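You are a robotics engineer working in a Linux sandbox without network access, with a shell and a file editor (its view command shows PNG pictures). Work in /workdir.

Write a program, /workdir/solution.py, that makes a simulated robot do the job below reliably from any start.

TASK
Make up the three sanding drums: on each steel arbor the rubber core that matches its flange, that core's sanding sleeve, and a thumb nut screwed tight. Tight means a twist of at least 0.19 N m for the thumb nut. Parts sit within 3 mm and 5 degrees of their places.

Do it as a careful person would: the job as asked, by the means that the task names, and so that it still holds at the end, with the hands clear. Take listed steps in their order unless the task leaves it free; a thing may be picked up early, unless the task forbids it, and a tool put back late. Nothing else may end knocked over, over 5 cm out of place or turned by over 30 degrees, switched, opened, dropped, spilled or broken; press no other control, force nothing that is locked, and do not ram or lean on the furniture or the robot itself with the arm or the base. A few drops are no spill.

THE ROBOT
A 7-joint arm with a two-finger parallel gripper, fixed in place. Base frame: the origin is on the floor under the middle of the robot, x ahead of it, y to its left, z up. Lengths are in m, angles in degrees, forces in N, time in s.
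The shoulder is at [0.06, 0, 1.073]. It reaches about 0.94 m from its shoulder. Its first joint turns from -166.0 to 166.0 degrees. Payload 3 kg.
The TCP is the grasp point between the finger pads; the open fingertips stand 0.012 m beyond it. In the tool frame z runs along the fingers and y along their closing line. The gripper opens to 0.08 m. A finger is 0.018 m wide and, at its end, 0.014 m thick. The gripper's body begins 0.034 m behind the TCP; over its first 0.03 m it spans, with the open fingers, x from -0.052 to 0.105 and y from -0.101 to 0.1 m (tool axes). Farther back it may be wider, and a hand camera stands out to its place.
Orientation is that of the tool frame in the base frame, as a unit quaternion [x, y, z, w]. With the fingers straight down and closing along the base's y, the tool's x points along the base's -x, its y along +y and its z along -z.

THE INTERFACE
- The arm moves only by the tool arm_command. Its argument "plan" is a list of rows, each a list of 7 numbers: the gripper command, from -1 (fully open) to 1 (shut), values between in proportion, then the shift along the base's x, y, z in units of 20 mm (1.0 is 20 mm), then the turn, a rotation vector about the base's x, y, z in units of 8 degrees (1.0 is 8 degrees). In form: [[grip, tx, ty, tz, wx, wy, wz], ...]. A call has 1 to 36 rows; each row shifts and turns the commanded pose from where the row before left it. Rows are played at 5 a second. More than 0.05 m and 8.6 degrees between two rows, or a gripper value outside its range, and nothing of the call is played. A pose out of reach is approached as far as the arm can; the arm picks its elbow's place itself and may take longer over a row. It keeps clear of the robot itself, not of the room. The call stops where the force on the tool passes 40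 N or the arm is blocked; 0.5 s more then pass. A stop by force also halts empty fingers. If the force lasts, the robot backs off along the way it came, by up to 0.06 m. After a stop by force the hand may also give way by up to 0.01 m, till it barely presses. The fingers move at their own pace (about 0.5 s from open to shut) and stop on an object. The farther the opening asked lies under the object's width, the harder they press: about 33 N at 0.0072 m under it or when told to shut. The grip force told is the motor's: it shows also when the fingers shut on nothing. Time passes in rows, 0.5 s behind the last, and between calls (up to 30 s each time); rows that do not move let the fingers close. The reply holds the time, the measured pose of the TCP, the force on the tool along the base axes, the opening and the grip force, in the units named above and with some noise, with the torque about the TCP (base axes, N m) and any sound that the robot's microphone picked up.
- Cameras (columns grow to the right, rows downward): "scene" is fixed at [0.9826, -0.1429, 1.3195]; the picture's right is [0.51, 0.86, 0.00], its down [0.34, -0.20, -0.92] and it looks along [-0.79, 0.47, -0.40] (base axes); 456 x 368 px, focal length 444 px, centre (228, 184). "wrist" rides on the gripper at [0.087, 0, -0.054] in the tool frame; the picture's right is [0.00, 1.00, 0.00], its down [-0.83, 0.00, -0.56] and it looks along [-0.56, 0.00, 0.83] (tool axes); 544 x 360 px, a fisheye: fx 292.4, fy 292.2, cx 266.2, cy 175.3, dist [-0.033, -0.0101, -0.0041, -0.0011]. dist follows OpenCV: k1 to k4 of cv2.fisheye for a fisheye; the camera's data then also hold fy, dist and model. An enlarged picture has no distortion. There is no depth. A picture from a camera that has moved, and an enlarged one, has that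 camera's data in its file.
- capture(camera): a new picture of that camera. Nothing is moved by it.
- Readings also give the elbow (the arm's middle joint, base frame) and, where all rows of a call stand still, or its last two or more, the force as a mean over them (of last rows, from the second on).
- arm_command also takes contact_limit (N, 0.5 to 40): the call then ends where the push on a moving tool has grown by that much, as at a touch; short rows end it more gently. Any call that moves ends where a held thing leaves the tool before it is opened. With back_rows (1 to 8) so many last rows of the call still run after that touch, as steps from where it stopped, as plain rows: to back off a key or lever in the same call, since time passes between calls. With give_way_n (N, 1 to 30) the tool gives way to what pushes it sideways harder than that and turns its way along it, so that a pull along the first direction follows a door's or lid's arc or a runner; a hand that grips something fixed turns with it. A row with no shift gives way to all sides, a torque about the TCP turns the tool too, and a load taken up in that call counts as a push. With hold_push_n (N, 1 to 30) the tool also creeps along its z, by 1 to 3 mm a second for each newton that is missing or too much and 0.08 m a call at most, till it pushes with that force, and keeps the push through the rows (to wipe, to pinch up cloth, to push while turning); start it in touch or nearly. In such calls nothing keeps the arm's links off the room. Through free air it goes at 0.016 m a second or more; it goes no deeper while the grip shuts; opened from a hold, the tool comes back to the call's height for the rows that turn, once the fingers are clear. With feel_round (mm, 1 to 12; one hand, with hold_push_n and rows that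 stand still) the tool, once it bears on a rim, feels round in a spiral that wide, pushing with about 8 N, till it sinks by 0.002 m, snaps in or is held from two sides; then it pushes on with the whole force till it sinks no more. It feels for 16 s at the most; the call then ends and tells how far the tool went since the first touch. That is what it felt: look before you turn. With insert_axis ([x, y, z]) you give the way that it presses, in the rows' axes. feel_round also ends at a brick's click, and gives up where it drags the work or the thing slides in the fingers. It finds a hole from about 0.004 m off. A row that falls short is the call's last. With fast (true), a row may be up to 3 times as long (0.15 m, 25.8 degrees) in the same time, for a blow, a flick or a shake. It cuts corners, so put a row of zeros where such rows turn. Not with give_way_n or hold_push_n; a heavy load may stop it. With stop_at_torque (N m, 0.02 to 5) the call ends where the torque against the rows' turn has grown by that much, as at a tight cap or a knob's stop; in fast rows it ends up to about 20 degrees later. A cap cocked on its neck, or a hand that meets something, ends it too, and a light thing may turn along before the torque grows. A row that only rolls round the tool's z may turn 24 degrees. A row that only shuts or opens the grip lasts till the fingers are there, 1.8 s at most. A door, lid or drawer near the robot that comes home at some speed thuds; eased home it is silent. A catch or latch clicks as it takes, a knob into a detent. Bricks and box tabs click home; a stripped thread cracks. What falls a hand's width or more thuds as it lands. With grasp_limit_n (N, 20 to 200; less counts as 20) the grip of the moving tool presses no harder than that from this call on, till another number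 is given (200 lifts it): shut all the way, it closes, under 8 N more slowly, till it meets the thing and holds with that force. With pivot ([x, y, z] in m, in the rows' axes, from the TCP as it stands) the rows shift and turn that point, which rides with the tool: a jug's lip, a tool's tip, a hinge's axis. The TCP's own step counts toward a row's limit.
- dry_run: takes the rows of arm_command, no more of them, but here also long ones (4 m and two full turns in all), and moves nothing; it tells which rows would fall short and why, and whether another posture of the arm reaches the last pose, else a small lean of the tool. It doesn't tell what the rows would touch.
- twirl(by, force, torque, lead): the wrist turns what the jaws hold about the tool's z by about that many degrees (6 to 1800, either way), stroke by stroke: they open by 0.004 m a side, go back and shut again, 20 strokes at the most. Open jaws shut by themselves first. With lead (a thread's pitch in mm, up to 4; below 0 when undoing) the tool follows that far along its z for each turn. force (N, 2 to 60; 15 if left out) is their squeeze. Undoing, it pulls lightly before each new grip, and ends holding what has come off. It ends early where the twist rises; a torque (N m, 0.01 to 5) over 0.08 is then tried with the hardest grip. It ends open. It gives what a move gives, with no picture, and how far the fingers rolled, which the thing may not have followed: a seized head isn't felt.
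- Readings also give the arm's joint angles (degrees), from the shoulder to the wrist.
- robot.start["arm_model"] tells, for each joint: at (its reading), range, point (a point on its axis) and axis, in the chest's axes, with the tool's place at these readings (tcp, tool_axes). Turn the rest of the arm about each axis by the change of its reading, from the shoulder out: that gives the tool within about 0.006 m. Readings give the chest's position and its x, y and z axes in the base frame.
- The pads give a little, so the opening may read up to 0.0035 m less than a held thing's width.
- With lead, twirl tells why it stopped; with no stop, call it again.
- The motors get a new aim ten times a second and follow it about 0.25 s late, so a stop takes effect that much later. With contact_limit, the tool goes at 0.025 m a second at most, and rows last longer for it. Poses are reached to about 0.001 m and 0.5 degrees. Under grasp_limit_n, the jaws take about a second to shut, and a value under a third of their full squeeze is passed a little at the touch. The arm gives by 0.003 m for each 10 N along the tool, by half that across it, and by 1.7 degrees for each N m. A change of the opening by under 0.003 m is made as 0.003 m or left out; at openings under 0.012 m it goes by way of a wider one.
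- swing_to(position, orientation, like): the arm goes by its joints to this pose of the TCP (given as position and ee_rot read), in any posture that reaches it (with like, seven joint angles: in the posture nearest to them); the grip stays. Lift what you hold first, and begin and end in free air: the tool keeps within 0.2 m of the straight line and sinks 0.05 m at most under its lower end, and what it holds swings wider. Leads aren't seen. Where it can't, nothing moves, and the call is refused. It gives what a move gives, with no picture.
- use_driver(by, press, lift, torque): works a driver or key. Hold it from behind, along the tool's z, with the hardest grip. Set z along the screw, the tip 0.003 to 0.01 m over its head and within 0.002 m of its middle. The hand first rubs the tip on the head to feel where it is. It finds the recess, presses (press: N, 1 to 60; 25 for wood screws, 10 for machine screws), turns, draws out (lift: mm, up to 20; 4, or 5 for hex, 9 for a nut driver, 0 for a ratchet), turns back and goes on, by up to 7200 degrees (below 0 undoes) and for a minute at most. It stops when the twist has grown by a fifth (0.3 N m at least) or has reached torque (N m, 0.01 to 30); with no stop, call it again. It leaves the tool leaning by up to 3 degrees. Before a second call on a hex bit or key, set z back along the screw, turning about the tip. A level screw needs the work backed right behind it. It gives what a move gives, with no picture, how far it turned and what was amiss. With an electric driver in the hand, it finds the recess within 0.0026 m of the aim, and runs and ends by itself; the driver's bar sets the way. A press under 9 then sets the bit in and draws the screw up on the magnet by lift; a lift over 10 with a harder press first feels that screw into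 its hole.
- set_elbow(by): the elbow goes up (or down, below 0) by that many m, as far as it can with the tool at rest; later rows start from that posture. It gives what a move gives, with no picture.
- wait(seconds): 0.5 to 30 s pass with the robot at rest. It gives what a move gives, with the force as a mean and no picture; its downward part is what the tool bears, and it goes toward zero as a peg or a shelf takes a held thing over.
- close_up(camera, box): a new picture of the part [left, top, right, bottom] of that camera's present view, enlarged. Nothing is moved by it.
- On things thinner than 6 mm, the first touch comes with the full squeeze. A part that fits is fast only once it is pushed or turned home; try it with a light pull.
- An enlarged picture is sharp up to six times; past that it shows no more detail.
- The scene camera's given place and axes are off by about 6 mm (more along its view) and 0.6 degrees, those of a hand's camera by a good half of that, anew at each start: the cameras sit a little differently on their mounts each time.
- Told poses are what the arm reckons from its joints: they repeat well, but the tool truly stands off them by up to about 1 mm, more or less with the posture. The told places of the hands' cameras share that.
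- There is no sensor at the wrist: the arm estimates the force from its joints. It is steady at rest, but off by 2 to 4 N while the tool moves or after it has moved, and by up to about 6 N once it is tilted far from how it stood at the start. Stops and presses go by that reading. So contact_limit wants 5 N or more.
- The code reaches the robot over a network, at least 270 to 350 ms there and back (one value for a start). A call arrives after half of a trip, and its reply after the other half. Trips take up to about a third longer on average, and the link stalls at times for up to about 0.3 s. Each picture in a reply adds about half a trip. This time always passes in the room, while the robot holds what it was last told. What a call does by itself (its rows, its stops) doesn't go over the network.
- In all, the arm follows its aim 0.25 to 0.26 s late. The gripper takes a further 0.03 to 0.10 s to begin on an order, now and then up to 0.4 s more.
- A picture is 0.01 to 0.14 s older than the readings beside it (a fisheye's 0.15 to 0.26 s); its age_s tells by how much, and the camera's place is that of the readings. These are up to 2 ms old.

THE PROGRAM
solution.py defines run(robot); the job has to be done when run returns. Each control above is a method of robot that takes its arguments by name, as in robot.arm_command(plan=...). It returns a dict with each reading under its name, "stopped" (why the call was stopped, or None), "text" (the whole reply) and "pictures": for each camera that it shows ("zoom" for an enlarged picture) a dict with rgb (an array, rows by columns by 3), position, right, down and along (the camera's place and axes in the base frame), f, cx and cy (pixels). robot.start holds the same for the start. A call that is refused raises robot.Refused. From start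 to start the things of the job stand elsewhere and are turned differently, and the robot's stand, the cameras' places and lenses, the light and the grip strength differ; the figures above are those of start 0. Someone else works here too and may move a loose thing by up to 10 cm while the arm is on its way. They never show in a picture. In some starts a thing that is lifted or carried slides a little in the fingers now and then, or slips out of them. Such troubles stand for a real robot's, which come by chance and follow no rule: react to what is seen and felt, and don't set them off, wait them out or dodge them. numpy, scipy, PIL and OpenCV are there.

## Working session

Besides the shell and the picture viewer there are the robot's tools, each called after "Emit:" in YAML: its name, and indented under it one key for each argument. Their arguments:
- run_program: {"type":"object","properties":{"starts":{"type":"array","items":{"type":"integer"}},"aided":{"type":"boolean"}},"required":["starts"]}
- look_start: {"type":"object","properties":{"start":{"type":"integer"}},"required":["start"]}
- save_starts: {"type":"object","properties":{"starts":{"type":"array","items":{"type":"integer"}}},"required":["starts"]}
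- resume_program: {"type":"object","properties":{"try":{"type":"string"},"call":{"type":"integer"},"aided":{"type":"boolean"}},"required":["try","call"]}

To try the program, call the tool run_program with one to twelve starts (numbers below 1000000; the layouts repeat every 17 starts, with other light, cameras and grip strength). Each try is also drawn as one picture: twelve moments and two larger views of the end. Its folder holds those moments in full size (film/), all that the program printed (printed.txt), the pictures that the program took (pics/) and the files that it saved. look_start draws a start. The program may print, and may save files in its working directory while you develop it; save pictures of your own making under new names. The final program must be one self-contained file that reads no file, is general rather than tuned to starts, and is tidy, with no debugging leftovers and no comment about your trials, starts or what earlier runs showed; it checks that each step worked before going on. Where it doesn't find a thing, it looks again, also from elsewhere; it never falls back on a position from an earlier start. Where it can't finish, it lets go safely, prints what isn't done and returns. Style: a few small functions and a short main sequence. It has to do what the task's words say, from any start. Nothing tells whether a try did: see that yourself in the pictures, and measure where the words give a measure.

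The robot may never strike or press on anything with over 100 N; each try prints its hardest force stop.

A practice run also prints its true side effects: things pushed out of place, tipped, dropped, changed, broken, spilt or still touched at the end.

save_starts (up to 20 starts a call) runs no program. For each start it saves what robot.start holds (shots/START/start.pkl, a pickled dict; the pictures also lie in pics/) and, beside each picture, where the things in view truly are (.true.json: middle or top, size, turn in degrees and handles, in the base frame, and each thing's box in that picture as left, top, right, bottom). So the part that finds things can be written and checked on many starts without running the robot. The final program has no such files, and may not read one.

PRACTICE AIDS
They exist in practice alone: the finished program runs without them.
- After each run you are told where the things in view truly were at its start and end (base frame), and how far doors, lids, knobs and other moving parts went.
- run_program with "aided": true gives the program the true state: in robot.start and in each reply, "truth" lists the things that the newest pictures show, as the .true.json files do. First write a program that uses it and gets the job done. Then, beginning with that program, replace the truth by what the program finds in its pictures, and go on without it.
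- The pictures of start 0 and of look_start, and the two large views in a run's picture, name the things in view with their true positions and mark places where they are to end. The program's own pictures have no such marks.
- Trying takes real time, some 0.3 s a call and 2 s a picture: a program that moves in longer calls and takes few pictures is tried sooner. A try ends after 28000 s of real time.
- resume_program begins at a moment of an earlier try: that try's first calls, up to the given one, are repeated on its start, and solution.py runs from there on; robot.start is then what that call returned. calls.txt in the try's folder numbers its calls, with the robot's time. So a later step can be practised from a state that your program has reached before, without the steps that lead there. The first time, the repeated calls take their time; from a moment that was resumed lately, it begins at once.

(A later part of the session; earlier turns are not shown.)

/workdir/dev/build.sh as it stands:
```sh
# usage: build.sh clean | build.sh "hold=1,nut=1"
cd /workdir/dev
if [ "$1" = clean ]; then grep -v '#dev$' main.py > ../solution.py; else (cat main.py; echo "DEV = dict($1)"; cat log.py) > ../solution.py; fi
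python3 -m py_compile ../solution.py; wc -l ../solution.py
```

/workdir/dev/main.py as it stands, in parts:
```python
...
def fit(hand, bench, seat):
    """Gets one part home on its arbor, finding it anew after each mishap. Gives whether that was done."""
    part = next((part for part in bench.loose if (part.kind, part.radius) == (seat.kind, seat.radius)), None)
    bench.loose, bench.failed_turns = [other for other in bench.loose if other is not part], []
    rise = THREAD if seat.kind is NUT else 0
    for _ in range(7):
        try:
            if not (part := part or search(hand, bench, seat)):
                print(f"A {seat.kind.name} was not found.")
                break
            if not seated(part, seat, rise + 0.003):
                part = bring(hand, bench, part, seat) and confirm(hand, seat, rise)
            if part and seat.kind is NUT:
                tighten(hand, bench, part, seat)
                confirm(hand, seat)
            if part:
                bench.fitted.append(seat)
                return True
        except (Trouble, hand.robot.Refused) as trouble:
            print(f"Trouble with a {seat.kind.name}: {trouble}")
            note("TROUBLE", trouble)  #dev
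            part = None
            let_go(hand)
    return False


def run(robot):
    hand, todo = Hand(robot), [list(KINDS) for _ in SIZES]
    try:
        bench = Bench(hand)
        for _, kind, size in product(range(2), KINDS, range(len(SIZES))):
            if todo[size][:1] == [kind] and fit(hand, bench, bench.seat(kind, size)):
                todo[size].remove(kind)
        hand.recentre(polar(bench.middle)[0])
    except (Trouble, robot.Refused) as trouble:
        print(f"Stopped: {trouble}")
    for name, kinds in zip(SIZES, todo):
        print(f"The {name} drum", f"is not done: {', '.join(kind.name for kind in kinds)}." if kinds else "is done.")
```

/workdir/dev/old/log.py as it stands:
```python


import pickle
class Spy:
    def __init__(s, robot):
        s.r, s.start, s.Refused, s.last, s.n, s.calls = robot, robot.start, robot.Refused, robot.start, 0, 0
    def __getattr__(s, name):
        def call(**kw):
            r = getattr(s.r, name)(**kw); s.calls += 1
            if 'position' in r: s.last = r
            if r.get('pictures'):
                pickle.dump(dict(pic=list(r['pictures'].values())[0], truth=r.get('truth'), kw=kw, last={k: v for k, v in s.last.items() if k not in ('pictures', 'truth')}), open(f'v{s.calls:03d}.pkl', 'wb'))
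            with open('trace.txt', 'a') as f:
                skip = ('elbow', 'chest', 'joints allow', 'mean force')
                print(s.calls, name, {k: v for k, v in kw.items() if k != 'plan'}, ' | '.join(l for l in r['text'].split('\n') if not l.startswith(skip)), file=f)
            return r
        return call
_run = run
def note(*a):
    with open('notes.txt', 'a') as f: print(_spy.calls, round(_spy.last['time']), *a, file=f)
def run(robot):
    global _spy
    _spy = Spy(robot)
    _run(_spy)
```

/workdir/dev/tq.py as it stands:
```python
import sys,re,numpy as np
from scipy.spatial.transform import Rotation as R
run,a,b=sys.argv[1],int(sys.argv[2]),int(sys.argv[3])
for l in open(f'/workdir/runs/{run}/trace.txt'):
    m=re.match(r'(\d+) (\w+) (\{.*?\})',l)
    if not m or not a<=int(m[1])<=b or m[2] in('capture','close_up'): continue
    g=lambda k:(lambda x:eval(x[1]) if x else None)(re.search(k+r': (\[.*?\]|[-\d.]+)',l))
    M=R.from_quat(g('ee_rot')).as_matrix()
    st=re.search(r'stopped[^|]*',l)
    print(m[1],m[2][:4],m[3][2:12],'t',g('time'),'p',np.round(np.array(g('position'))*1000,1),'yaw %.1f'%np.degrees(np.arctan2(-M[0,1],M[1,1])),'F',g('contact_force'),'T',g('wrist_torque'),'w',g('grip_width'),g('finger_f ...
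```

Emit:
run_program:
  starts: [1000,1001,1002,1003,1004,1005,1006,1007,1008,1009,1010,1011]

```text
start 1000: the program ran to its end; ended at 1332 s after 501 calls; force stops 0; side effects: none; picture: runs/044_start1000/film.png
truly, at the start (base frame, m): small drum core middle [0.627, -0.001, 0.885], turned 86.0 degrees; small sanding sleeve middle [0.232, -0.327, 0.884], turned 115.0 degrees; medium drum core middle [0.592, -0.06, 0.885], turned 143.0 degrees; medium sanding sleeve middle [0.304, -0.401, 0.884], turned -106.0 degrees; large drum core middle [0.412, -0.115, 0.885], turned -147.0 degrees; large sanding sleeve middle [0.348, -0.191, 0.884], turned -117.0 degrees; thumb nut middle [0.536, -0.124, 0.868], turned 64.0 degrees; thumb nut middle [0.486, -0.152, 0.868], turned -129.0 degrees; thumb nut middle [0.298, -0.304, 0.868], turned -69.0 degrees; pine offcut middle [0.651, -0.226, 0.87], turned -125.0 degrees
truly, at the end (base frame, m): small drum core middle [0.529, -0.198, 0.909], turned -172.0 degrees; small sanding sleeve middle [0.53, -0.197, 0.908], turned 167.0 degrees; medium drum core middle [0.475, -0.252, 0.909], turned 121.0 degrees; medium sanding sleeve middle [0.475, -0.252, 0.908], turned -75.0 degrees; large drum core middle [0.413, -0.314, 0.909], turned -165.0 degrees; large sanding sleeve middle [0.414, -0.314, 0.908], turned -100.0 degrees; thumb nut middle [0.53, -0.197, 0.941], turned 164.0 degrees; thumb nut middle [0.475, -0.252, 0.941], turned -21.0 degrees; thumb nut middle [0.413, -0.314, 0.942], turned 172.0 degrees; pencil middle [0.52, -0.336, 0.864], turned -130.0 degrees; pine offcut middle [0.651, -0.226, 0.87], turned -125.0 degrees; sanding disc middle [0.647, -0.52, 0.99], turned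 to 0.0 degrees (shut 0.0, open 360.0); dowel pin middle [0.725, -0.293, 0.894], turned -135.0 degrees; dowel pin middle [0.732, -0.269, 0.894], turned -135.0 degrees; dowel pin middle [0.749, -0.287, 0.894], turned -135.0 degrees; dowel tin middle [0.735, -0.283, 0.88], turned -135.0 degrees
truly, parts that move: sanding disc turns from 0 (shut) to 360 (open) degrees: 0 at the start, 0 to 0 on the way, 0 at the end; sander switch turns from -10 (shut) to 10 (open) degrees: -10 at the start, -10 to -10 on the way, -10 at the end; vice jaw slides from 0 (shut) to 80 (open) mm: 0 at the start, 0 to 0 on the way, 0 at the end; vice screw bar turns from 0 (shut) to 200 (open) degrees: 0 at the start, 0 to 0 on the way, 0 at the end
Trouble with a core: stopped in row 6: the held thing left the tool; the commanded pose is now the measured one
The small drum is done.
The medium drum is done.
The large drum is done.

start 1001: the program ran to its end; ended at 1322 s after 493 calls; force stops 0; side effects: none; picture: runs/044_start1001/film.png
truly, at the start (base frame, m): small drum core middle [0.555, 0.219, 0.885], turned 171.0 degrees; small sanding sleeve middle [0.627, 0.041, 0.884], turned 78.0 degrees; medium drum core middle [0.492, 0.399, 0.885], turned 5.0 degrees; medium sanding sleeve middle [0.491, 0.317, 0.884], turned -74.0 degrees; large drum core middle [0.578, 0.421, 0.885], turned -91.0 degrees; large sanding sleeve middle [0.549, 0.142, 0.884], turned 10.0 degrees; thumb nut middle [0.488, 0.459, 0.868], turned -123.0 degrees; thumb nut middle [0.513, 0.511, 0.868], turned 67.0 degrees; thumb nut middle [0.445, 0.155, 0.868], turned 169.0 degrees
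truly, at the end (base frame, m): small drum core middle [0.614, 0.335, 0.909], turned 167.0 degrees; small sanding sleeve middle [0.613, 0.334, 0.908], turned 108.0 degrees; medium drum core middle [0.614, 0.258, 0.909], turned -118.0 degrees; medium sanding sleeve middle [0.614, 0.258, 0.908], turned -28.0 degrees; large drum core middle [0.614, 0.17, 0.909], turned -98.0 degrees; large sanding sleeve middle [0.613, 0.17, 0.908], turned 16.0 degrees; thumb nut middle [0.614, 0.335, 0.942], turned 28.0 degrees; thumb nut middle [0.614, 0.258, 0.941], turned -136.0 degrees; thumb nut middle [0.614, 0.17, 0.941], turned -3.0 degrees; pencil middle [0.705, 0.23, 0.864], turned -85.0 degrees; pine offcut middle [0.72, 0.4, 0.87], turned -80.0 degrees; vice jaw middle [0.434, -0.15, 0.93], slid to 0.0 (shut 0.0, open 0.08)
truly, parts that move: vice jaw slides from 0 (shut) to 80 (open) mm: 0 at the start, 0 to 0 on the way, 0 at the end; sanding disc turns from 0 (shut) to 360 (open) degrees: 0 at the start, 0 to 0 on the way, 0 at the end; sander switch turns from -10 (shut) to 10 (open) degrees: -10 at the start, -10 to -10 on the way, -10 at the end; vice screw bar turns from 0 (shut) to 200 (open) degrees: 0 at the start, 0 to 0 on the way, 0 at the end
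Trouble with a core: the fingers did not close on the core
The small drum is done.
The medium drum is done.
The large drum is done.

start 1002: the program ran to its end; ended at 1229 s after 428 calls; force stops 0; side effects: none; picture: runs/044_start1002/film.png
truly, at the start (base frame, m): small drum core middle [0.478, 0.356, 0.885], turned -173.0 degrees; small sanding sleeve middle [0.631, -0.002, 0.884], turned 90.0 degrees; medium drum core middle [0.641, 0.425, 0.885], turned -74.0 degrees; medium sanding sleeve middle [0.486, -0.005, 0.884], turned 37.0 degrees; large drum core middle [0.535, 0.428, 0.885], turned -129.0 degrees; large sanding sleeve middle [0.482, 0.138, 0.884], turned -179.0 degrees; thumb nut middle [0.56, 0.25, 0.868], turned 90.0 degrees; thumb nut middle [0.436, 0.216, 0.868], turned -144.0 degrees; thumb nut middle [0.552, 0.093, 0.868], turned -166.0 degrees
truly, at the end (base frame, m): small drum core middle [0.614, 0.285, 0.909], turned 179.0 degrees; small sanding sleeve middle [0.614, 0.285, 0.908], turned 114.0 degrees; medium drum core middle [0.613, 0.208, 0.909], turned -63.0 degrees; medium sanding sleeve middle [0.614, 0.208, 0.908], turned -71.0 degrees; large drum core middle [0.614, 0.12, 0.909], turned -156.0 degrees; large sanding sleeve middle [0.614, 0.12, 0.908], turned -160.0 degrees; thumb nut middle [0.614, 0.285, 0.941], turned -177.0 degrees; thumb nut middle [0.614, 0.12, 0.942], turned 33.0 degrees; thumb nut middle [0.614, 0.208, 0.941], turned -72.0 degrees; pencil middle [0.705, 0.18, 0.864], turned -85.0 degrees; pine offcut middle [0.72, 0.35, 0.87], turned -80.0 degrees
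truly, parts that move: vice jaw slides from 0 (shut) to 80 (open) mm: 0 at the start, 0 to 0 on the way, 0 at the end; sanding disc turns from 0 (shut) to 360 (open) degrees: 0 at the start, 0 to 0 on the way, 0 at the end; sander switch turns from -10 (shut) to 10 (open) degrees: -10 at the start, -10 to -10 on the way, -10 at the end; vice screw bar turns from 0 (shut) to 200 (open) degrees: 0 at the start, 0 to 0 on the way, 0 at the end
The small drum is done.
The medium drum is done.
The large drum is done.

start 1003: the program ran to its end; ended at 1308 s after 500 calls; force stops 0; side effects: none; picture: runs/044_start1003/film.png
truly, at the start (base frame, m): small drum core middle [0.362, 0.093, 0.885], turned -81.0 degrees; small sanding sleeve middle [0.452, 0.065, 0.884], turned -149.0 degrees; medium drum core middle [0.432, 0.334, 0.885], turned -95.0 degrees; medium sanding sleeve middle [0.446, -0.013, 0.884], turned 64.0 degrees; large drum core middle [0.487, 0.514, 0.885], turned 86.0 degrees; large sanding sleeve middle [0.54, 0.403, 0.884], turned -95.0 degrees; thumb nut middle [0.392, 0.179, 0.868], turned -37.0 degrees; thumb nut middle [0.428, 0.455, 0.868], turned 39.0 degrees; thumb nut middle [0.438, 0.255, 0.868], turned 17.0 degrees; pencil middle [0.605, 0.18, 0.864], turned -85.0 degrees; vice jaw middle [0.334, -0.2, 0.93], slid to 0.0 (shut 0.0, open 0.08); vice screw bar middle [0.259, -0.2, 0.906], turned to 0.0 degrees (shut 0.0, open 200.0)
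truly, at the end (base frame, m): small drum core middle [0.514, 0.285, 0.909], turned -39.0 degrees; small sanding sleeve middle [0.514, 0.285, 0.908], turned -123.0 degrees; medium drum core middle [0.514, 0.208, 0.909], turned -121.0 degrees; medium sanding sleeve middle [0.514, 0.208, 0.908], turned 174.0 degrees; large drum core middle [0.514, 0.12, 0.909], turned 53.0 degrees; large sanding sleeve middle [0.513, 0.12, 0.908], turned -144.0 degrees; thumb nut middle [0.514, 0.285, 0.941], turned -144.0 degrees; thumb nut middle [0.514, 0.12, 0.941], turned -173.0 degrees; thumb nut middle [0.514, 0.208, 0.941], turned -93.0 degrees; pencil middle [0.605, 0.18, 0.864], turned -85.0 degrees; pine offcut middle [0.62, 0.35, 0.87], turned -80.0 degrees; sanding disc middle [0.826, 0.14, 0.99], turned to 0.0 degrees (shut 0.0, open 360.0); dowel pin middle [0.72, 0.356, 0.894], turned -90.0 degrees; dowel pin middle [0.708, 0.377, 0.894], turned -90.0 degrees; dowel pin middle [0.732, 0.377, 0.894], turned -90.0 degrees; dowel tin middle [0.72, 0.37, 0.88], turned -90.0 degrees
truly, parts that move: vice jaw slides from 0 (shut) to 80 (open) mm: 0 at the start, 0 to 0 on the way, 0 at the end; vice screw bar turns from 0 (shut) to 200 (open) degrees: 0 at the start, 0 to 0 on the way, 0 at the end; sanding disc turns from 0 (shut) to 360 (open) degrees: 0 at the start, 0 to 0 on the way, 0 at the end; sander switch turns from -10 (shut) to 10 (open) degrees: -10 at the start, -10 to -10 on the way, -10 at the end
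Trouble with a core: stopped in row 6: the held thing left the tool; the commanded pose is now the measured one
The small drum is done.
The medium drum is done.
The large drum is done.

start 1004: the program ran to its end; ended at 1333 s after 462 calls; force stops 0; side effects: none; picture: runs/044_start1004/film.png
truly, at the start (base frame, m): small drum core middle [0.608, -0.038, 0.885], turned -123.0 degrees; small sanding sleeve middle [0.684, 0.0, 0.884], turned -174.0 degrees; medium drum core middle [0.576, 0.307, 0.885], turned -69.0 degrees; medium sanding sleeve middle [0.524, 0.201, 0.884], turned 105.0 degrees; large drum core middle [0.446, 0.31, 0.885], turned 112.0 degrees; large sanding sleeve middle [0.467, 0.109, 0.884], turned 38.0 degrees; thumb nut middle [0.662, 0.14, 0.868], turned -111.0 degrees; thumb nut middle [0.505, 0.467, 0.868], turned -157.0 degrees; thumb nut middle [0.489, 0.011, 0.868], turned -173.0 degrees; vice jaw middle [0.434, -0.25, 0.93], slid to 0.0 (shut 0.0, open 0.08); vice screw bar middle [0.359, -0.25, 0.906], turned to 0.0 degrees (shut 0.0, open 200.0); open wax tin middle [0.75, -0.1, 0.871], turned -90.0 degrees; pencil middle [0.705, 0.13, 0.864], turned -85.0 degrees
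truly, at the end (base frame, m): small sanding sleeve middle [0.614, 0.236, 0.908], turned -99.0 degrees; medium drum core middle [0.614, 0.158, 0.909], turned -84.0 degrees; medium sanding sleeve middle [0.614, 0.158, 0.908], turned 149.0 degrees; large drum core middle [0.614, 0.069, 0.909], turned 84.0 degrees; large sanding sleeve middle [0.614, 0.07, 0.908], turned 54.0 degrees; thumb nut middle [0.614, 0.07, 0.942], turned 131.0 degrees; thumb nut middle [0.614, 0.158, 0.941], turned 1.0 degrees; thumb nut middle [0.614, 0.235, 0.941], turned 33.0 degrees; pencil middle [0.705, 0.13, 0.864], turned -85.0 degrees; pine offcut middle [0.72, 0.3, 0.87], turned -80.0 degrees; sanding disc middle [0.926, 0.09, 0.99], turned to 0.0 degrees (shut 0.0, open 360.0); dowel pin middle [0.82, 0.306, 0.894], turned -90.0 degrees; dowel pin middle [0.808, 0.327, 0.894], turned -90.0 degrees; open wax tin middle [0.75, -0.1, 0.871], turned -90.0 degrees
truly, parts that move: vice jaw slides from 0 (shut) to 80 (open) mm: 0 at the start, 0 to 0 on the way, 0 at the end; vice screw bar turns from 0 (shut) to 200 (open) degrees: 0 at the start, 0 to 0 on the way, 0 at the end; sanding disc turns from 0 (shut) to 360 (open) degrees: 0 at the start, 0 to 0 on the way, 0 at the end; sander switch turns from -10 (shut) to 10 (open) degrees: -10 at the start, -10 to -10 on the way, -10 at the end
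The small drum is done.
The medium drum is done.
The large drum is done.

start 1005: the program ran to its end; ended at 1207 s after 430 calls; force stops 0; side effects: none; picture: runs/044_start1005/film.png
truly, at the start (base frame, m): small drum core middle [0.568, 0.156, 0.885], turned 180.0 degrees; small sanding sleeve middle [0.545, 0.306, 0.884], turned -29.0 degrees; medium drum core middle [0.692, 0.563, 0.885], turned -32.0 degrees; medium sanding sleeve middle [0.637, 0.141, 0.884], turned 117.0 degrees; large drum core middle [0.598, 0.24, 0.885], turned 178.0 degrees; large sanding sleeve middle [0.548, 0.509, 0.884], turned -15.0 degrees; thumb nut middle [0.618, 0.3, 0.868], turned -105.0 degrees; thumb nut middle [0.508, 0.226, 0.868], turned -177.0 degrees; thumb nut middle [0.5, 0.109, 0.868], turned 13.0 degrees; pencil middle [0.755, 0.28, 0.864], turned -85.0 degrees
truly, at the end (base frame, m): small sanding sleeve middle [0.665, 0.385, 0.908], turned 35.0 degrees; medium drum core middle [0.664, 0.308, 0.909], turned -20.0 degrees; medium sanding sleeve middle [0.664, 0.308, 0.908], turned 133.0 degrees; large drum core middle [0.664, 0.22, 0.909], turned -142.0 degrees; large sanding sleeve middle [0.664, 0.22, 0.908], turned -37.0 degrees; thumb nut middle [0.664, 0.22, 0.942], turned 152.0 degrees; thumb nut middle [0.664, 0.385, 0.941], turned 12.0 degrees; thumb nut middle [0.664, 0.308, 0.942], turned -135.0 degrees; vice jaw middle [0.484, -0.1, 0.93], slid to 0.0 (shut 0.0, open 0.08); pencil middle [0.755, 0.28, 0.864], turned -85.0 degrees; vice screw bar middle [0.409, -0.1, 0.906], turned to 0.0 degrees (shut 0.0, open 200.0)
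truly, parts that move: sanding disc turns from 0 (shut) to 360 (open) degrees: 0 at the start, 0 to 0 on the way, 0 at the end; vice jaw slides from 0 (shut) to 80 (open) mm: 0 at the start, 0 to 0 on the way, 0 at the end; vice screw bar turns from 0 (shut) to 200 (open) degrees: 0 at the start, 0 to 0 on the way, 0 at the end; sander switch turns from -10 (shut) to 10 (open) degrees: -10 at the start, -10 to -10 on the way, -10 at the end
The small drum is done.
The medium drum is done.
The large drum is done.

start 1006: the program ran to its end; ended at 1195 s after 432 calls; force stops 0; side effects: none; picture: runs/044_start1006/film.png
truly, at the start (base frame, m): small drum core middle [0.491, 0.379, 0.885], turned -165.0 degrees; small sanding sleeve middle [0.702, -0.001, 0.884], turned -72.0 degrees; medium drum core middle [0.54, 0.448, 0.885], turned 123.0 degrees; medium sanding sleeve middle [0.527, -0.048, 0.884], turned 80.0 degrees; large drum core middle [0.574, 0.336, 0.885], turned -74.0 degrees; large sanding sleeve middle [0.486, 0.127, 0.884], turned -143.0 degrees; thumb nut middle [0.612, 0.232, 0.868], turned 90.0 degrees; thumb nut middle [0.404, 0.397, 0.868], turned -1.0 degrees; thumb nut middle [0.424, 0.04, 0.868], turned -77.0 degrees; pine offcut middle [0.67, 0.3, 0.87], turned -80.0 degrees; pencil middle [0.655, 0.13, 0.864], turned -85.0 degrees; dowel pin middle [0.758, 0.327, 0.894], turned -90.0 degrees; dowel pin middle [0.77, 0.306, 0.894], turned -90.0 degrees; rough spacer block middle [0.705, 0.435, 0.87], turned 2.0 degrees; dowel pin middle [0.782, 0.327, 0.894], turned -90.0 degrees; dowel tin middle [0.77, 0.32, 0.88], turned -90.0 degrees
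truly, at the end (base frame, m): small drum core middle [0.564, 0.235, 0.909], turned -178.0 degrees; small sanding sleeve middle [0.564, 0.236, 0.908], turned -77.0 degrees; medium drum core middle [0.564, 0.158, 0.909], turned 100.0 degrees; medium sanding sleeve middle [0.564, 0.157, 0.908], turned 106.0 degrees; large drum core middle [0.564, 0.07, 0.909], turned -64.0 degrees; large sanding sleeve middle [0.564, 0.069, 0.908], turned -104.0 degrees; thumb nut middle [0.564, 0.07, 0.941], turned -25.0 degrees; thumb nut middle [0.564, 0.158, 0.941], turned 137.0 degrees; thumb nut middle [0.564, 0.235, 0.941], turned 158.0 degrees; pencil middle [0.655, 0.13, 0.864], turned -85.0 degrees; pine offcut middle [0.67, 0.3, 0.87], turned -80.0 degrees; sanding disc middle [0.876, 0.09, 0.99], turned to 0.0 degrees (shut 0.0, open 360.0); dowel pin middle [0.77, 0.306, 0.894], turned -90.0 degrees; dowel pin middle [0.782, 0.327, 0.894], turned -90.0 degrees; dowel tin middle [0.77, 0.32, 0.88], turned -90.0 degrees; open wax tin middle [0.7, -0.1, 0.871], turned -90.0 degrees
truly, parts that move: sanding disc turns from 0 (shut) to 360 (open) degrees: 0 at the start, 0 to 0 on the way, 0 at the end; vice jaw slides from 0 (shut) to 80 (open) mm: 0 at the start, 0 to 0 on the way, 0 at the end; sander switch turns from -10 (shut) to 10 (open) degrees: -10 at the start, -10 to -10 on the way, -10 at the end; vice screw bar turns from 0 (shut) to 200 (open) degrees: 0 at the start, 0 to 0 on the way, 0 at the end
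The small drum is done.
The medium drum is done.
The large drum is done.

start 1007: the program ran to its end; ended at 1312 s after 494 calls; force stops 0; side effects: none; picture: runs/044_start1007/film.png
truly, at the start (base frame, m): small drum core middle [0.539, 0.336, 0.885], turned 18.0 degrees; small sanding sleeve middle [0.461, 0.2, 0.884], turned -115.0 degrees; medium drum core middle [0.586, 0.566, 0.885], turned -95.0 degrees; medium sanding sleeve middle [0.554, 0.105, 0.884], turned 42.0 degrees; large drum core middle [0.529, 0.426, 0.885], turned 57.0 degrees; large sanding sleeve middle [0.552, 0.254, 0.884], turned -93.0 degrees; thumb nut middle [0.62, 0.464, 0.868], turned -40.0 degrees; thumb nut middle [0.478, 0.279, 0.868], turned -152.0 degrees; thumb nut middle [0.467, 0.033, 0.868], turned 11.0 degrees; pencil middle [0.705, 0.23, 0.864], turned -85.0 degrees; vice jaw middle [0.434, -0.15, 0.93], slid to 0.0 (shut 0.0, open 0.08); pine offcut middle [0.72, 0.4, 0.87], turned -80.0 degrees; vice screw bar middle [0.359, -0.15, 0.906], turned to 0.0 degrees (shut 0.0, open 200.0); open wax tin middle [0.75, 0.0, 0.871], turned -90.0 degrees
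truly, at the end (base frame, m): small sanding sleeve middle [0.614, 0.335, 0.908], turned -107.0 degrees; medium drum core middle [0.614, 0.257, 0.909], turned -148.0 degrees; medium sanding sleeve middle [0.614, 0.258, 0.908], turned 36.0 degrees; large drum core middle [0.614, 0.17, 0.909], turned 35.0 degrees; large sanding sleeve middle [0.614, 0.17, 0.908], turned 157.0 degrees; thumb nut middle [0.614, 0.17, 0.942], turned 82.0 degrees; thumb nut middle [0.614, 0.335, 0.941], turned 76.0 degrees; thumb nut middle [0.614, 0.258, 0.941], turned -140.0 degrees; pencil middle [0.705, 0.23, 0.864], turned -85.0 degrees; pine offcut middle [0.72, 0.4, 0.87], turned -80.0 degrees; vice jaw middle [0.434, -0.15, 0.93], slid to 0.0 (shut 0.0, open 0.08)
truly, parts that move: vice jaw slides from 0 (shut) to 80 (open) mm: 0 at the start, 0 to 0 on the way, 0 at the end; vice screw bar turns from 0 (shut) to 200 (open) degrees: 0 at the start, 0 to 0 on the way, 0 at the end; sanding disc turns from 0 (shut) to 360 (open) degrees: 0 at the start, 0 to 0 on the way, 0 at the end; sander switch turns from -10 (shut) to 10 (open) degrees: -10 at the start, -10 to -10 on the way, -10 at the end
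Trouble with a nut: stopped in row 6: the held thing left the tool; the commanded pose is now the measured one
The small drum is done.
The medium drum is done.
The large drum is done.

start 1008: the program ran to its end; ended at 1637 s after 642 calls; force stops 0; side effects: none; picture: runs/044_start1008/film.png
truly, at the start (base frame, m): small drum core middle [0.44, 0.119, 0.885], turned -71.0 degrees; small sanding sleeve middle [0.383, 0.128, 0.884], turned 16.0 degrees; medium drum core middle [0.487, 0.398, 0.885], turned 55.0 degrees; medium sanding sleeve middle [0.371, -0.068, 0.884], turned -98.0 degrees; large drum core middle [0.451, 0.232, 0.885], turned 174.0 degrees; large sanding sleeve middle [0.448, -0.064, 0.884], turned 168.0 degrees; thumb nut middle [0.415, 0.065, 0.868], turned 155.0 degrees; thumb nut middle [0.657, 0.351, 0.868], turned -167.0 degrees; thumb nut middle [0.513, -0.027, 0.868], turned 162.0 degrees; pine offcut middle [0.62, 0.3, 0.87], turned -80.0 degrees
truly, at the end (base frame, m): small sanding sleeve middle [0.515, 0.235, 0.908], turned 64.0 degrees; medium drum core middle [0.514, 0.158, 0.909], turned 33.0 degrees; medium sanding sleeve middle [0.514, 0.157, 0.908], turned -18.0 degrees; large drum core middle [0.515, 0.07, 0.909], turned 85.0 degrees; large sanding sleeve middle [0.515, 0.07, 0.908], turned -170.0 degrees; thumb nut middle [0.514, 0.235, 0.941], turned 49.0 degrees; thumb nut middle [0.514, 0.07, 0.942], turned -37.0 degrees; thumb nut middle [0.514, 0.158, 0.941], turned 12.0 degrees; pencil middle [0.605, 0.13, 0.864], turned -85.0 degrees; pine offcut middle [0.62, 0.3, 0.87], turned -80.0 degrees; sanding disc middle [0.826, 0.09, 0.99], turned to 0.0 degrees (shut 0.0,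 open 360.0); dowel pin middle [0.72, 0.306, 0.894], turned -90.0 degrees; dowel pin middle [0.708, 0.327, 0.894], turned -90.0 degrees; dowel pin middle [0.732, 0.327, 0.894], turned -90.0 degrees; dowel tin middle [0.72, 0.32, 0.88], turned -90.0 degrees; open wax tin middle [0.65, -0.1, 0.871], turned -90.0 degrees
truly, parts that move: sanding disc turns from 0 (shut) to 360 (open) degrees: 0 at the start, 0 to 0 on the way, 0 at the end; vice jaw slides from 0 (shut) to 80 (open) mm: 0 at the start, 0 to 0 on the way, 0 at the end; sander switch turns from -10 (shut) to 10 (open) degrees: -10 at the start, -10 to -10 on the way, -10 at the end; vice screw bar turns from 0 (shut) to 200 (open) degrees: 0 at the start, 0 to 0 on the way, 0 at the end
Trouble with a core: the fingers did not close on the core
Trouble with a core: stopped in row 6: the held thing left the tool; the commanded pose is now the measured one
The small drum is done.
The medium drum is done.
The large drum is done.

start 1009: the program ran to its end; ended at 1420 s after 514 calls; force stops 0; side effects: none; picture: runs/044_start1009/film.png
truly, at the start (base frame, m): small drum core middle [0.543, -0.004, 0.885], turned 13.0 degrees; small sanding sleeve middle [0.465, -0.01, 0.884], turned -19.0 degrees; medium drum core middle [0.46, 0.455, 0.885], turned -139.0 degrees; medium sanding sleeve middle [0.387, -0.055, 0.884], turned -86.0 degrees; large drum core middle [0.417, 0.251, 0.885], turned -94.0 degrees; large sanding sleeve middle [0.443, 0.105, 0.884], turned 136.0 degrees; thumb nut middle [0.546, 0.372, 0.868], turned -44.0 degrees; thumb nut middle [0.474, 0.332, 0.868], turned -37.0 degrees; thumb nut middle [0.383, 0.006, 0.868], turned -30.0 degrees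; vice jaw middle [0.334, -0.25, 0.93], slid to 0.0 (shut 0.0, open 0.08); vice screw bar middle [0.259, -0.25, 0.906], turned to 0.0 degrees (shut 0.0, open 200.0); open wax tin middle [0.65, -0.1, 0.871], turned -90.0 degrees
truly, at the end (base frame, m): small drum core middle [0.514, 0.235, 0.909], turned 27.0 degrees; small sanding sleeve middle [0.514, 0.235, 0.908], turned 40.0 degrees; medium drum core middle [0.514, 0.158, 0.909], turned 44.0 degrees; medium sanding sleeve middle [0.514, 0.158, 0.908], turned -31.0 degrees; large drum core middle [0.514, 0.07, 0.909], turned -69.0 degrees; large sanding sleeve middle [0.514, 0.07, 0.908], turned 178.0 degrees; thumb nut middle [0.514, 0.07, 0.941], turned 173.0 degrees; thumb nut middle [0.514, 0.158, 0.941], turned 133.0 degrees; thumb nut middle [0.514, 0.235, 0.941], turned -139.0 degrees; pencil middle [0.605, 0.13, 0.864], turned -85.0 degrees; pine offcut middle [0.62, 0.3, 0.87], turned -80.0 degrees; sanding disc middle [0.826, 0.09, 0.99], turned to 0.0 degrees (shut 0.0, open 360.0); dowel pin middle [0.72, 0.306, 0.894], turned -90.0 degrees; dowel pin middle [0.708, 0.327, 0.894], turned -90.0 degrees; dowel pin middle [0.732, 0.327, 0.894], turned -90.0 degrees; dowel tin middle [0.72, 0.32, 0.88], turned -90.0 degrees
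truly, parts that move: vice jaw slides from 0 (shut) to 80 (open) mm: 0 at the start, 0 to 0 on the way, 0 at the end; vice screw bar turns from 0 (shut) to 200 (open) degrees: 0 at the start, 0 to 0 on the way, 0 at the end; sanding disc turns from 0 (shut) to 360 (open) degrees: 0 at the start, 0 to 0 on the way, 0 at the end; sander switch turns from -10 (shut) to 10 (open) degrees: -10 at the start, -10 to -10 on the way, -10 at the end
Trouble with a core: the fingers did not close on the core
The small drum is done.
The medium drum is done.
The large drum is done.

start 1010: the program ran to its end; ended at 2674 s after 1336 calls; force stops 1, the hardest at 40 N; side effects: none; picture: runs/044_start1010/film.png
truly, at the start (base frame, m): small drum core middle [0.33, -0.713, 0.885], turned -154.0 degrees; small sanding sleeve middle [0.239, -0.469, 0.884], turned -52.0 degrees; medium drum core middle [0.18, -0.484, 0.885], turned -86.0 degrees; medium sanding sleeve middle [-0.062, -0.499, 0.884], turned 104.0 degrees; large drum core middle [0.363, -0.528, 0.885], turned -68.0 degrees; large sanding sleeve middle [0.084, -0.468, 0.884], turned -155.0 degrees; thumb nut middle [0.205, -0.537, 0.868], turned 6.0 degrees; thumb nut middle [0.138, -0.546, 0.868], turned 70.0 degrees; thumb nut middle [0.016, -0.768, 0.868], turned 15.0 degrees
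truly, at the end (base frame, m): small drum core middle [0.185, -0.614, 0.909], turned -62.0 degrees; small sanding sleeve middle [0.185, -0.614, 0.908], turned -59.0 degrees; medium drum core middle [0.108, -0.614, 0.909], turned -92.0 degrees; medium sanding sleeve middle [0.108, -0.614, 0.908], turned 110.0 degrees; large drum core middle [0.02, -0.614, 0.909], turned -98.0 degrees; large sanding sleeve middle [0.02, -0.615, 0.908], turned -144.0 degrees; thumb nut middle [0.108, -0.614, 0.941], turned -124.0 degrees; thumb nut middle [0.185, -0.614, 0.941], turned 131.0 degrees; thumb nut middle [0.016, -0.768, 0.868], turned 15.0 degrees; pencil middle [0.08, -0.705, 0.864], turned -175.0 degrees; pine offcut middle [0.25, -0.72, 0.87], turned -170.0 degrees
truly, parts that move: vice jaw slides from 0 (shut) to 80 (open) mm: 0 at the start, 0 to 0 on the way, 0 at the end; vice screw bar turns from 0 (shut) to 200 (open) degrees: 0 at the start, 0 to 0 on the way, 0 at the end; sander switch turns from -10 (shut) to 10 (open) degrees: -10 at the start, -10 to -10 on the way, -10 at the end; sanding disc turns from 0 (shut) to 360 (open) degrees: 0 at the start, 0 to 0 on the way, 0 at the end
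ore: the fingers did not close on the core
Trouble with a nut: stopped in row 27: the force on the tool changed by as much as was asked; the commanded pose now lies on the row's line, as far along as the tool got
Trouble with a nut: stopped in row 24: the force on the tool changed by as much as was asked; the commanded pose now lies on the row's line, as far along as the tool got
Trouble with a nut: stopped in row 24: the force on the tool passed its limit at 40 N (the readings are from after the stop); the commanded pose is now the measured one
Trouble with a nut: stopped in row 36: the force on the tool changed by as much as was asked; the commanded pose now lies on the row's line, as far along as the tool got
Trouble with a nut: stopped in row 27: the force on the tool changed by as much as was asked; the commanded pose now lies on the row's line, as far along as the tool got
Trouble with a nut: stopped in row 27: the force on the tool changed by as much as was asked; the commanded pose now lies on the row's line, as far along as the tool got
Trouble with a nut: stopped in row 2: the force on the tool changed by as much as was asked; the commanded pose now lies on the row's line, as far along as the tool got
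Trouble with a nut: stopped in row 24: the force on the tool changed by as much as was asked; the commanded pose now lies on the row's line, as far along as the tool got
Trouble with a nut: stopped in row 24: the force on the tool changed by as much as was asked; the commanded pose now lies on the row's line, as far along as the tool got
Trouble with a nut: stopped in row 3: the force on the tool changed by as much as was asked; the commanded pose now lies on the row's line, as far along as the tool got
Trouble with a nut: stopped in row 27: the force on the tool changed by as much as was asked; the commanded pose now lies on the row's line, as far along as the tool got
Trouble with a nut: stopped in row 36: the force on the tool changed by as much as was asked; the commanded pose now lies on the row's line, as far along as the tool got
Trouble with a nut: stopped in row 4: the force on the tool changed by as much as was asked; the commanded pose now lies on the row's line, as far along as the tool got
Trouble with a nut: stopped in row 1: the force on the tool changed by as much as was asked; the commanded pose now lies on the row's line, as far along as the tool got
The small drum is done.
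The medium drum is done.
The large drum is not done: nut.

start 1011: the program ran to its end; ended at 1263 s after 447 calls; force stops 0; side effects: none; picture: runs/044_start1011/film.png
truly, at the start (base frame, m): small drum core middle [0.372, 0.451, 0.885], turned -152.0 degrees; small sanding sleeve middle [0.489, 0.3, 0.884], turned 87.0 degrees; medium drum core middle [0.551, 0.361, 0.885], turned -77.0 degrees; medium sanding sleeve middle [0.374, 0.122, 0.884], turned -115.0 degrees; large drum core middle [0.28, 0.248, 0.885], turned -45.0 degrees; large sanding sleeve middle [0.404, -0.068, 0.884], turned 97.0 degrees; thumb nut middle [0.414, 0.218, 0.868], turned -21.0 degrees; thumb nut middle [0.406, 0.392, 0.868], turned -58.0 degrees; thumb nut middle [0.497, -0.016, 0.868], turned -119.0 degrees; pine offcut middle [0.57, 0.3, 0.87], turned -80.0 degrees; rough spacer block middle [0.605, 0.435, 0.87], turned 2.0 degrees; rough spacer block middle [0.609, 0.485, 0.87], turned -2.0 degrees; rough spacer block middle [0.601, 0.535, 0.87], turned -2.0 degrees; dowel pin middle [0.658, 0.327, 0.894], turned -90.0 degrees
truly, at the end (base frame, m): small sanding sleeve middle [0.464, 0.236, 0.908], turned 67.0 degrees; medium drum core middle [0.464, 0.158, 0.909], turned -24.0 degrees; medium sanding sleeve middle [0.465, 0.158, 0.908], turned -10.0 degrees; large drum core middle [0.464, 0.07, 0.909], turned -99.0 degrees; large sanding sleeve middle [0.463, 0.07, 0.908], turned 110.0 degrees; thumb nut middle [0.464, 0.07, 0.942], turned 36.0 degrees; thumb nut middle [0.464, 0.158, 0.941], turned 123.0 degrees; thumb nut middle [0.464, 0.235, 0.941], turned 32.0 degrees; pencil middle [0.555, 0.13, 0.864], turned -85.0 degrees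; sanding disc middle [0.776, 0.09, 0.99], turned to 0.0 degrees (shut 0.0, open 360.0); pine offcut middle [0.57, 0.3, 0.87], turned -80.0 degrees; dowel pin middle [0.67, 0.306, 0.894], turned -90.0 degrees; dowel pin middle [0.658, 0.327, 0.894], turned -90.0 degrees; dowel pin middle [0.682, 0.327, 0.894], turned -90.0 degrees; dowel tin middle [0.67, 0.32, 0.88], turned -90.0 degrees; rough spacer block middle [0.605, 0.435, 0.87], turned 2.0 degrees
truly, parts that move: sanding disc turns from 0 (shut) to 360 (open) degrees: 0 at the start, 0 to 0 on the way, 0 at the end; vice jaw slides from 0 (shut) to 80 (open) mm: 0 at the start, 0 to 0 on the way, 0 at the end; sander switch turns from -10 (shut) to 10 (open) degrees: -10 at the start, -10 to -10 on the way, -10 at the end; vice screw bar turns from 0 (shut) to 200 (open) degrees: 0 at the start, 0 to 0 on the way, 0 at the end
The small drum is done.
The medium drum is done.
The large drum is done.
```

View /workdir/runs/044_start1010/film.png

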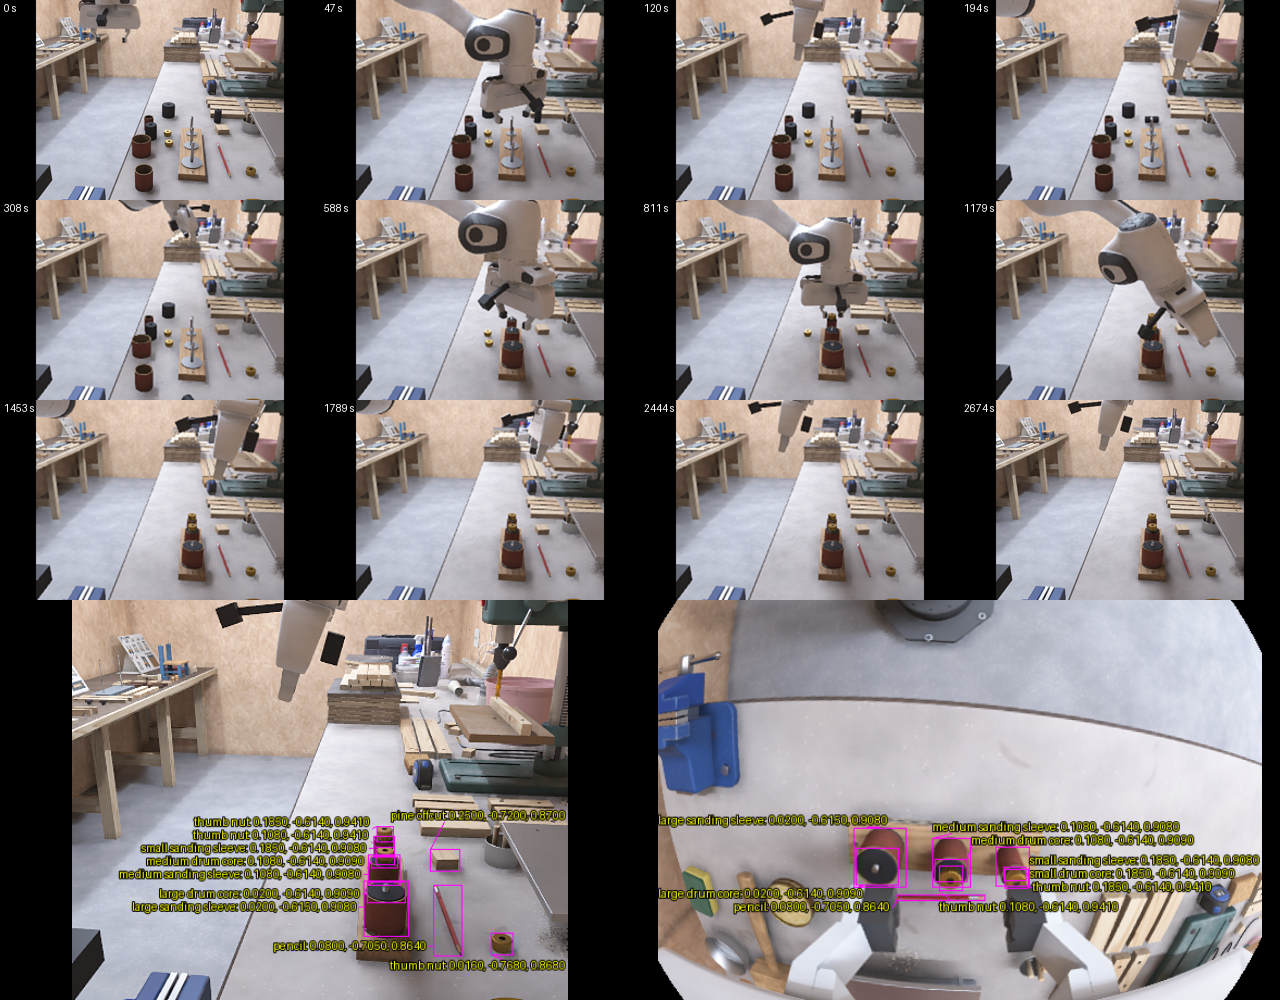

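```bash
cd /workdir; cp solution.py dev/old/solution_044.py; grep -n "plan.*nut" -A4 runs/043_start24/notes.txt | tail -6 | cut -c1-200; python3 dev/tq.py 043_start24 445 456 | cut -c1-220; ls runs/044_start1010/pics | wc -l; head -3 runs/044_start1010/printed.txt | cut -c1-100
```

```text
--
87:446 1062 plan -0.184 -69 0 0 <nut25 [204.4 -537.6 868.0] tilt 0 err [-0.6 -0.6 0.0] truetilt 0> askew 0
88-449 1066 close 0.842 <nut25 [204.7 -537.1 868.0] tilt 0 err [-0.3 -0.1 0.0] truetilt 0> [0.3 0.5 0.0]
89-452 1076 grip 0.0242 34.6 [-0.4 0.3 0.5]
90-456 1085 lower 48 0.433 [-0.4 0.6 0.2] the force on the tool changed by as much as was asked
91-457 1094 feel [-0.3 0.5 -0.1] it sank and bears again, or is held from two sides ['chest axes: [[1.0, 0.0, 0.0], [0.0, 1.0, 0.0], [0.0, 0.0, 1.0]]', 'it sank and bears again, or is held from 
445 arm_  t 1060.1 p [  97.9 -478.4 1179.3] yaw -85.5 F [-0.3, -0.4, 0.7] T [-0.02, -0.04, -0.07] w 0.0367 0.1 j7 2.3 
446 swin position': t 1062.0 p [  97.1 -478.8 1180.4] yaw -85.3 F [0.6, 0.2, 1.9] T [-0.02, 0.23, -0.04] w 0.0367 0.0 j7 0.1 
447 arm_  t 1064.7 p [ 204.2 -537.1 1010.1] yaw -144.3 F [-0.2, 0.1, 1.9] T [0.0, 0.03, 0.06] w 0.0367 0.1 j7 69.2 
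448 wait seconds':  t 1066.0 p [ 204.2 -537.1 1010. ] yaw -144.0 F [0.4, 0.2, 1.2] T [-0.02, 0.14, 0.03] w 0.0367 0.0 j7 68.9 
450 arm_ contact_li t 1072.1 p [ 204.3 -537.4  892.2] yaw -144.0 F [-0.7, 0.7, 1.8] T [-0.08, -0.03, 0.01] w 0.0367 0.1 j7 69.5 
451 arm_ contact_li t 1074.1 p [ 204.4 -536.8  877.3] yaw -144.0 F [0.4, 0.5, 2.3] T [-0.14, 0.15, 0.12] w 0.0367 0.1 j7 69.5 
452 arm_ grasp_limi t 1075.7 p [ 204.3 -536.8  877.5] yaw -144.0 F [0.2, 0.8, 2.5] T [-0.1, 0.15, 0.06] w 0.0242 34.6 j7 69.2 
453 arm_  t 1077.7 p [ 204.1 -536.8  992.9] yaw -144.0 F [-0.7, -0.4, 0.8] T [0.0, -0.03, -0.1] w 0.0242 35.6 j7 69.0 
454 arm_  t 1081.3 p [  19.8 -615.3  992.6] yaw -46.2 F [0.1, -0.8, 0.8] T [0.07, 0.08, 0.01] w 0.0242 34.7 j7 -46.8 
455 arm_ contact_li t 1083.5 p [  18.5 -614.   961.3] yaw -45.7 F [-0.1, -0.4, 1.3] T [0.03, 0.14, 0.09] w 0.0242 35.6 j7 -47.3 
456 arm_ contact_li t 1085.0 p [  18.9 -614.1  959.2] yaw -45.7 F [0.2, 3.1, 2.3] T [-0.02, 0.09, 0.07] w 0.0242 34.8 j7 -47.5 stopped in row 2: the force on the tool changed by as much a
686
Trouble with a core: the fingers did not close on the core
Trouble with a nut: stopped in row 27: the force on the tool changed by as much as was asked; the co
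Trouble with a nut: stopped in row 24: the force on the tool changed by as much as was asked; the co
```

```bash
cd /workdir; grep "plan.*nut" runs/043_start24/notes.txt | cut -c1-120; grep -h "plan.*nut25 \[1[0-9]\.[0-9] -76" runs/*/notes.txt | cut -c1-120; sed -i 's/for _ in range(7):/for _ in range(5):/; s/product(range(2), KINDS/product(range(1), KINDS/' dev/main.py; sh dev/build.sh ""; sed -i 's/for _ in range(5):/for _ in range(7):/; s/product(range(1), KINDS/product(range(2), KINDS/' dev/main.py; grep -v '#dev$' dev/main.py | diff - dev/old/solution_044.py && echo same; ls runs/044_start1010/film
```

```text
270 473 plan -0.337 180 0 0 <nut25 [137.6 -546.5 868.0] tilt 0 err [-0.4 -0.5 0.0] truetilt 0> askew 0
358 763 plan -6.83 24 -31 0.0215 <nut25 [14.8 -768.7 868.0] tilt 0 err [-0.2 -0.7 0.0] truetilt 0> askew 0
446 1062 plan -0.184 -69 0 0 <nut25 [204.4 -537.6 868.0] tilt 0 err [-0.6 -0.6 0.0] truetilt 0> askew 0
287 614 plan -6.84 24 -31 0.0215 <nut25 [15.0 -767.0 868.0] tilt 0 err [-0.0 1.0 0.0] truetilt 0>
358 763 plan -6.83 24 -31 0.0215 <nut25 [14.8 -768.7 868.0] tilt 0 err [-0.2 -0.7 0.0] truetilt 0> askew 0
1028 ../solution.py
same
00_0s.png
01_47s.png
02_120s.png
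03_194s.png
04_308s.png
05_588s.png
06_811s.png
07_1179s.png
08_1453s.png
09_1789s.png
10_2444s.png
11_2674s.png
```

Emit:
run_program:
  starts: [1010]
  aided: true

```text
start 1010: the program ran to its end; ended at 1416 s after 624 calls; force stops 1, the hardest at 40 N; side effects: none; picture: runs/045_start1010/film.png
truly, at the start (base frame, m): small drum core middle [0.33, -0.713, 0.885], turned -154.0 degrees; small sanding sleeve middle [0.239, -0.469, 0.884], turned -52.0 degrees; medium drum core middle [0.18, -0.484, 0.885], turned -86.0 degrees; medium sanding sleeve middle [-0.062, -0.499, 0.884], turned 104.0 degrees; large drum core middle [0.363, -0.528, 0.885], turned -68.0 degrees; large sanding sleeve middle [0.084, -0.468, 0.884], turned -155.0 degrees; thumb nut middle [0.205, -0.537, 0.868], turned 6.0 degrees; thumb nut middle [0.138, -0.546, 0.868], turned 70.0 degrees; thumb nut middle [0.016, -0.768, 0.868], turned 15.0 degrees
truly, at the end (base frame, m): small drum core middle [0.185, -0.613, 0.909], turned -126.0 degrees; small sanding sleeve middle [0.185, -0.613, 0.908], turned -58.0 degrees; medium drum core middle [0.108, -0.614, 0.909], turned -92.0 degrees; medium sanding sleeve middle [0.107, -0.614, 0.908], turned 110.0 degrees; large drum core middle [0.02, -0.614, 0.909], turned -97.0 degrees; large sanding sleeve middle [0.02, -0.613, 0.908], turned -147.0 degrees; thumb nut middle [0.02, -0.614, 0.942], turned -164.0 degrees; thumb nut middle [0.185, -0.614, 0.942], turned 134.0 degrees; thumb nut middle [0.016, -0.768, 0.868], turned 15.0 degrees; pencil middle [0.08, -0.705, 0.864], turned -175.0 degrees; pine offcut middle [0.25, -0.72, 0.87], turned -170.0 degrees
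truly, parts that move: vice jaw slides from 0 (shut) to 80 (open) mm: 0 at the start, 0 to 0 on the way, 0 at the end; vice screw bar turns from 0 (shut) to 200 (open) degrees: 0 at the start, 0 to 0 on the way, 0 at the end; sander switch turns from -10 (shut) to 10 (open) degrees: -10 at the start, -10 to -10 on the way, -10 at the end; sanding disc turns from 0 (shut) to 360 (open) degrees: 0 at the start, 0 to 0 on the way, 0 at the end
Trouble with a nut: stopped in row 27: the force on the tool changed by as much as was asked; the commanded pose now lies on the row's line, as far along as the tool got
Trouble with a nut: stopped in row 25: the force on the tool changed by as much as was asked; the commanded pose now lies on the row's line, as far along as the tool got
Trouble with a nut: stopped in row 25: the force on the tool changed by as much as was asked; the commanded pose now lies on the row's line, as far along as the tool got
Trouble with a nut: stopped in row 36: the force on the tool passed its limit at 40 N (the readings are from after the stop); the commanded pose is now the measured one
Trouble with a nut: stopped in row 27: the force on the tool changed by as much as was asked; the commanded pose now lies on the row's line, as far along as the tool got
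The small drum is done.
The medium drum is not done: nut.
The large drum is done.
```

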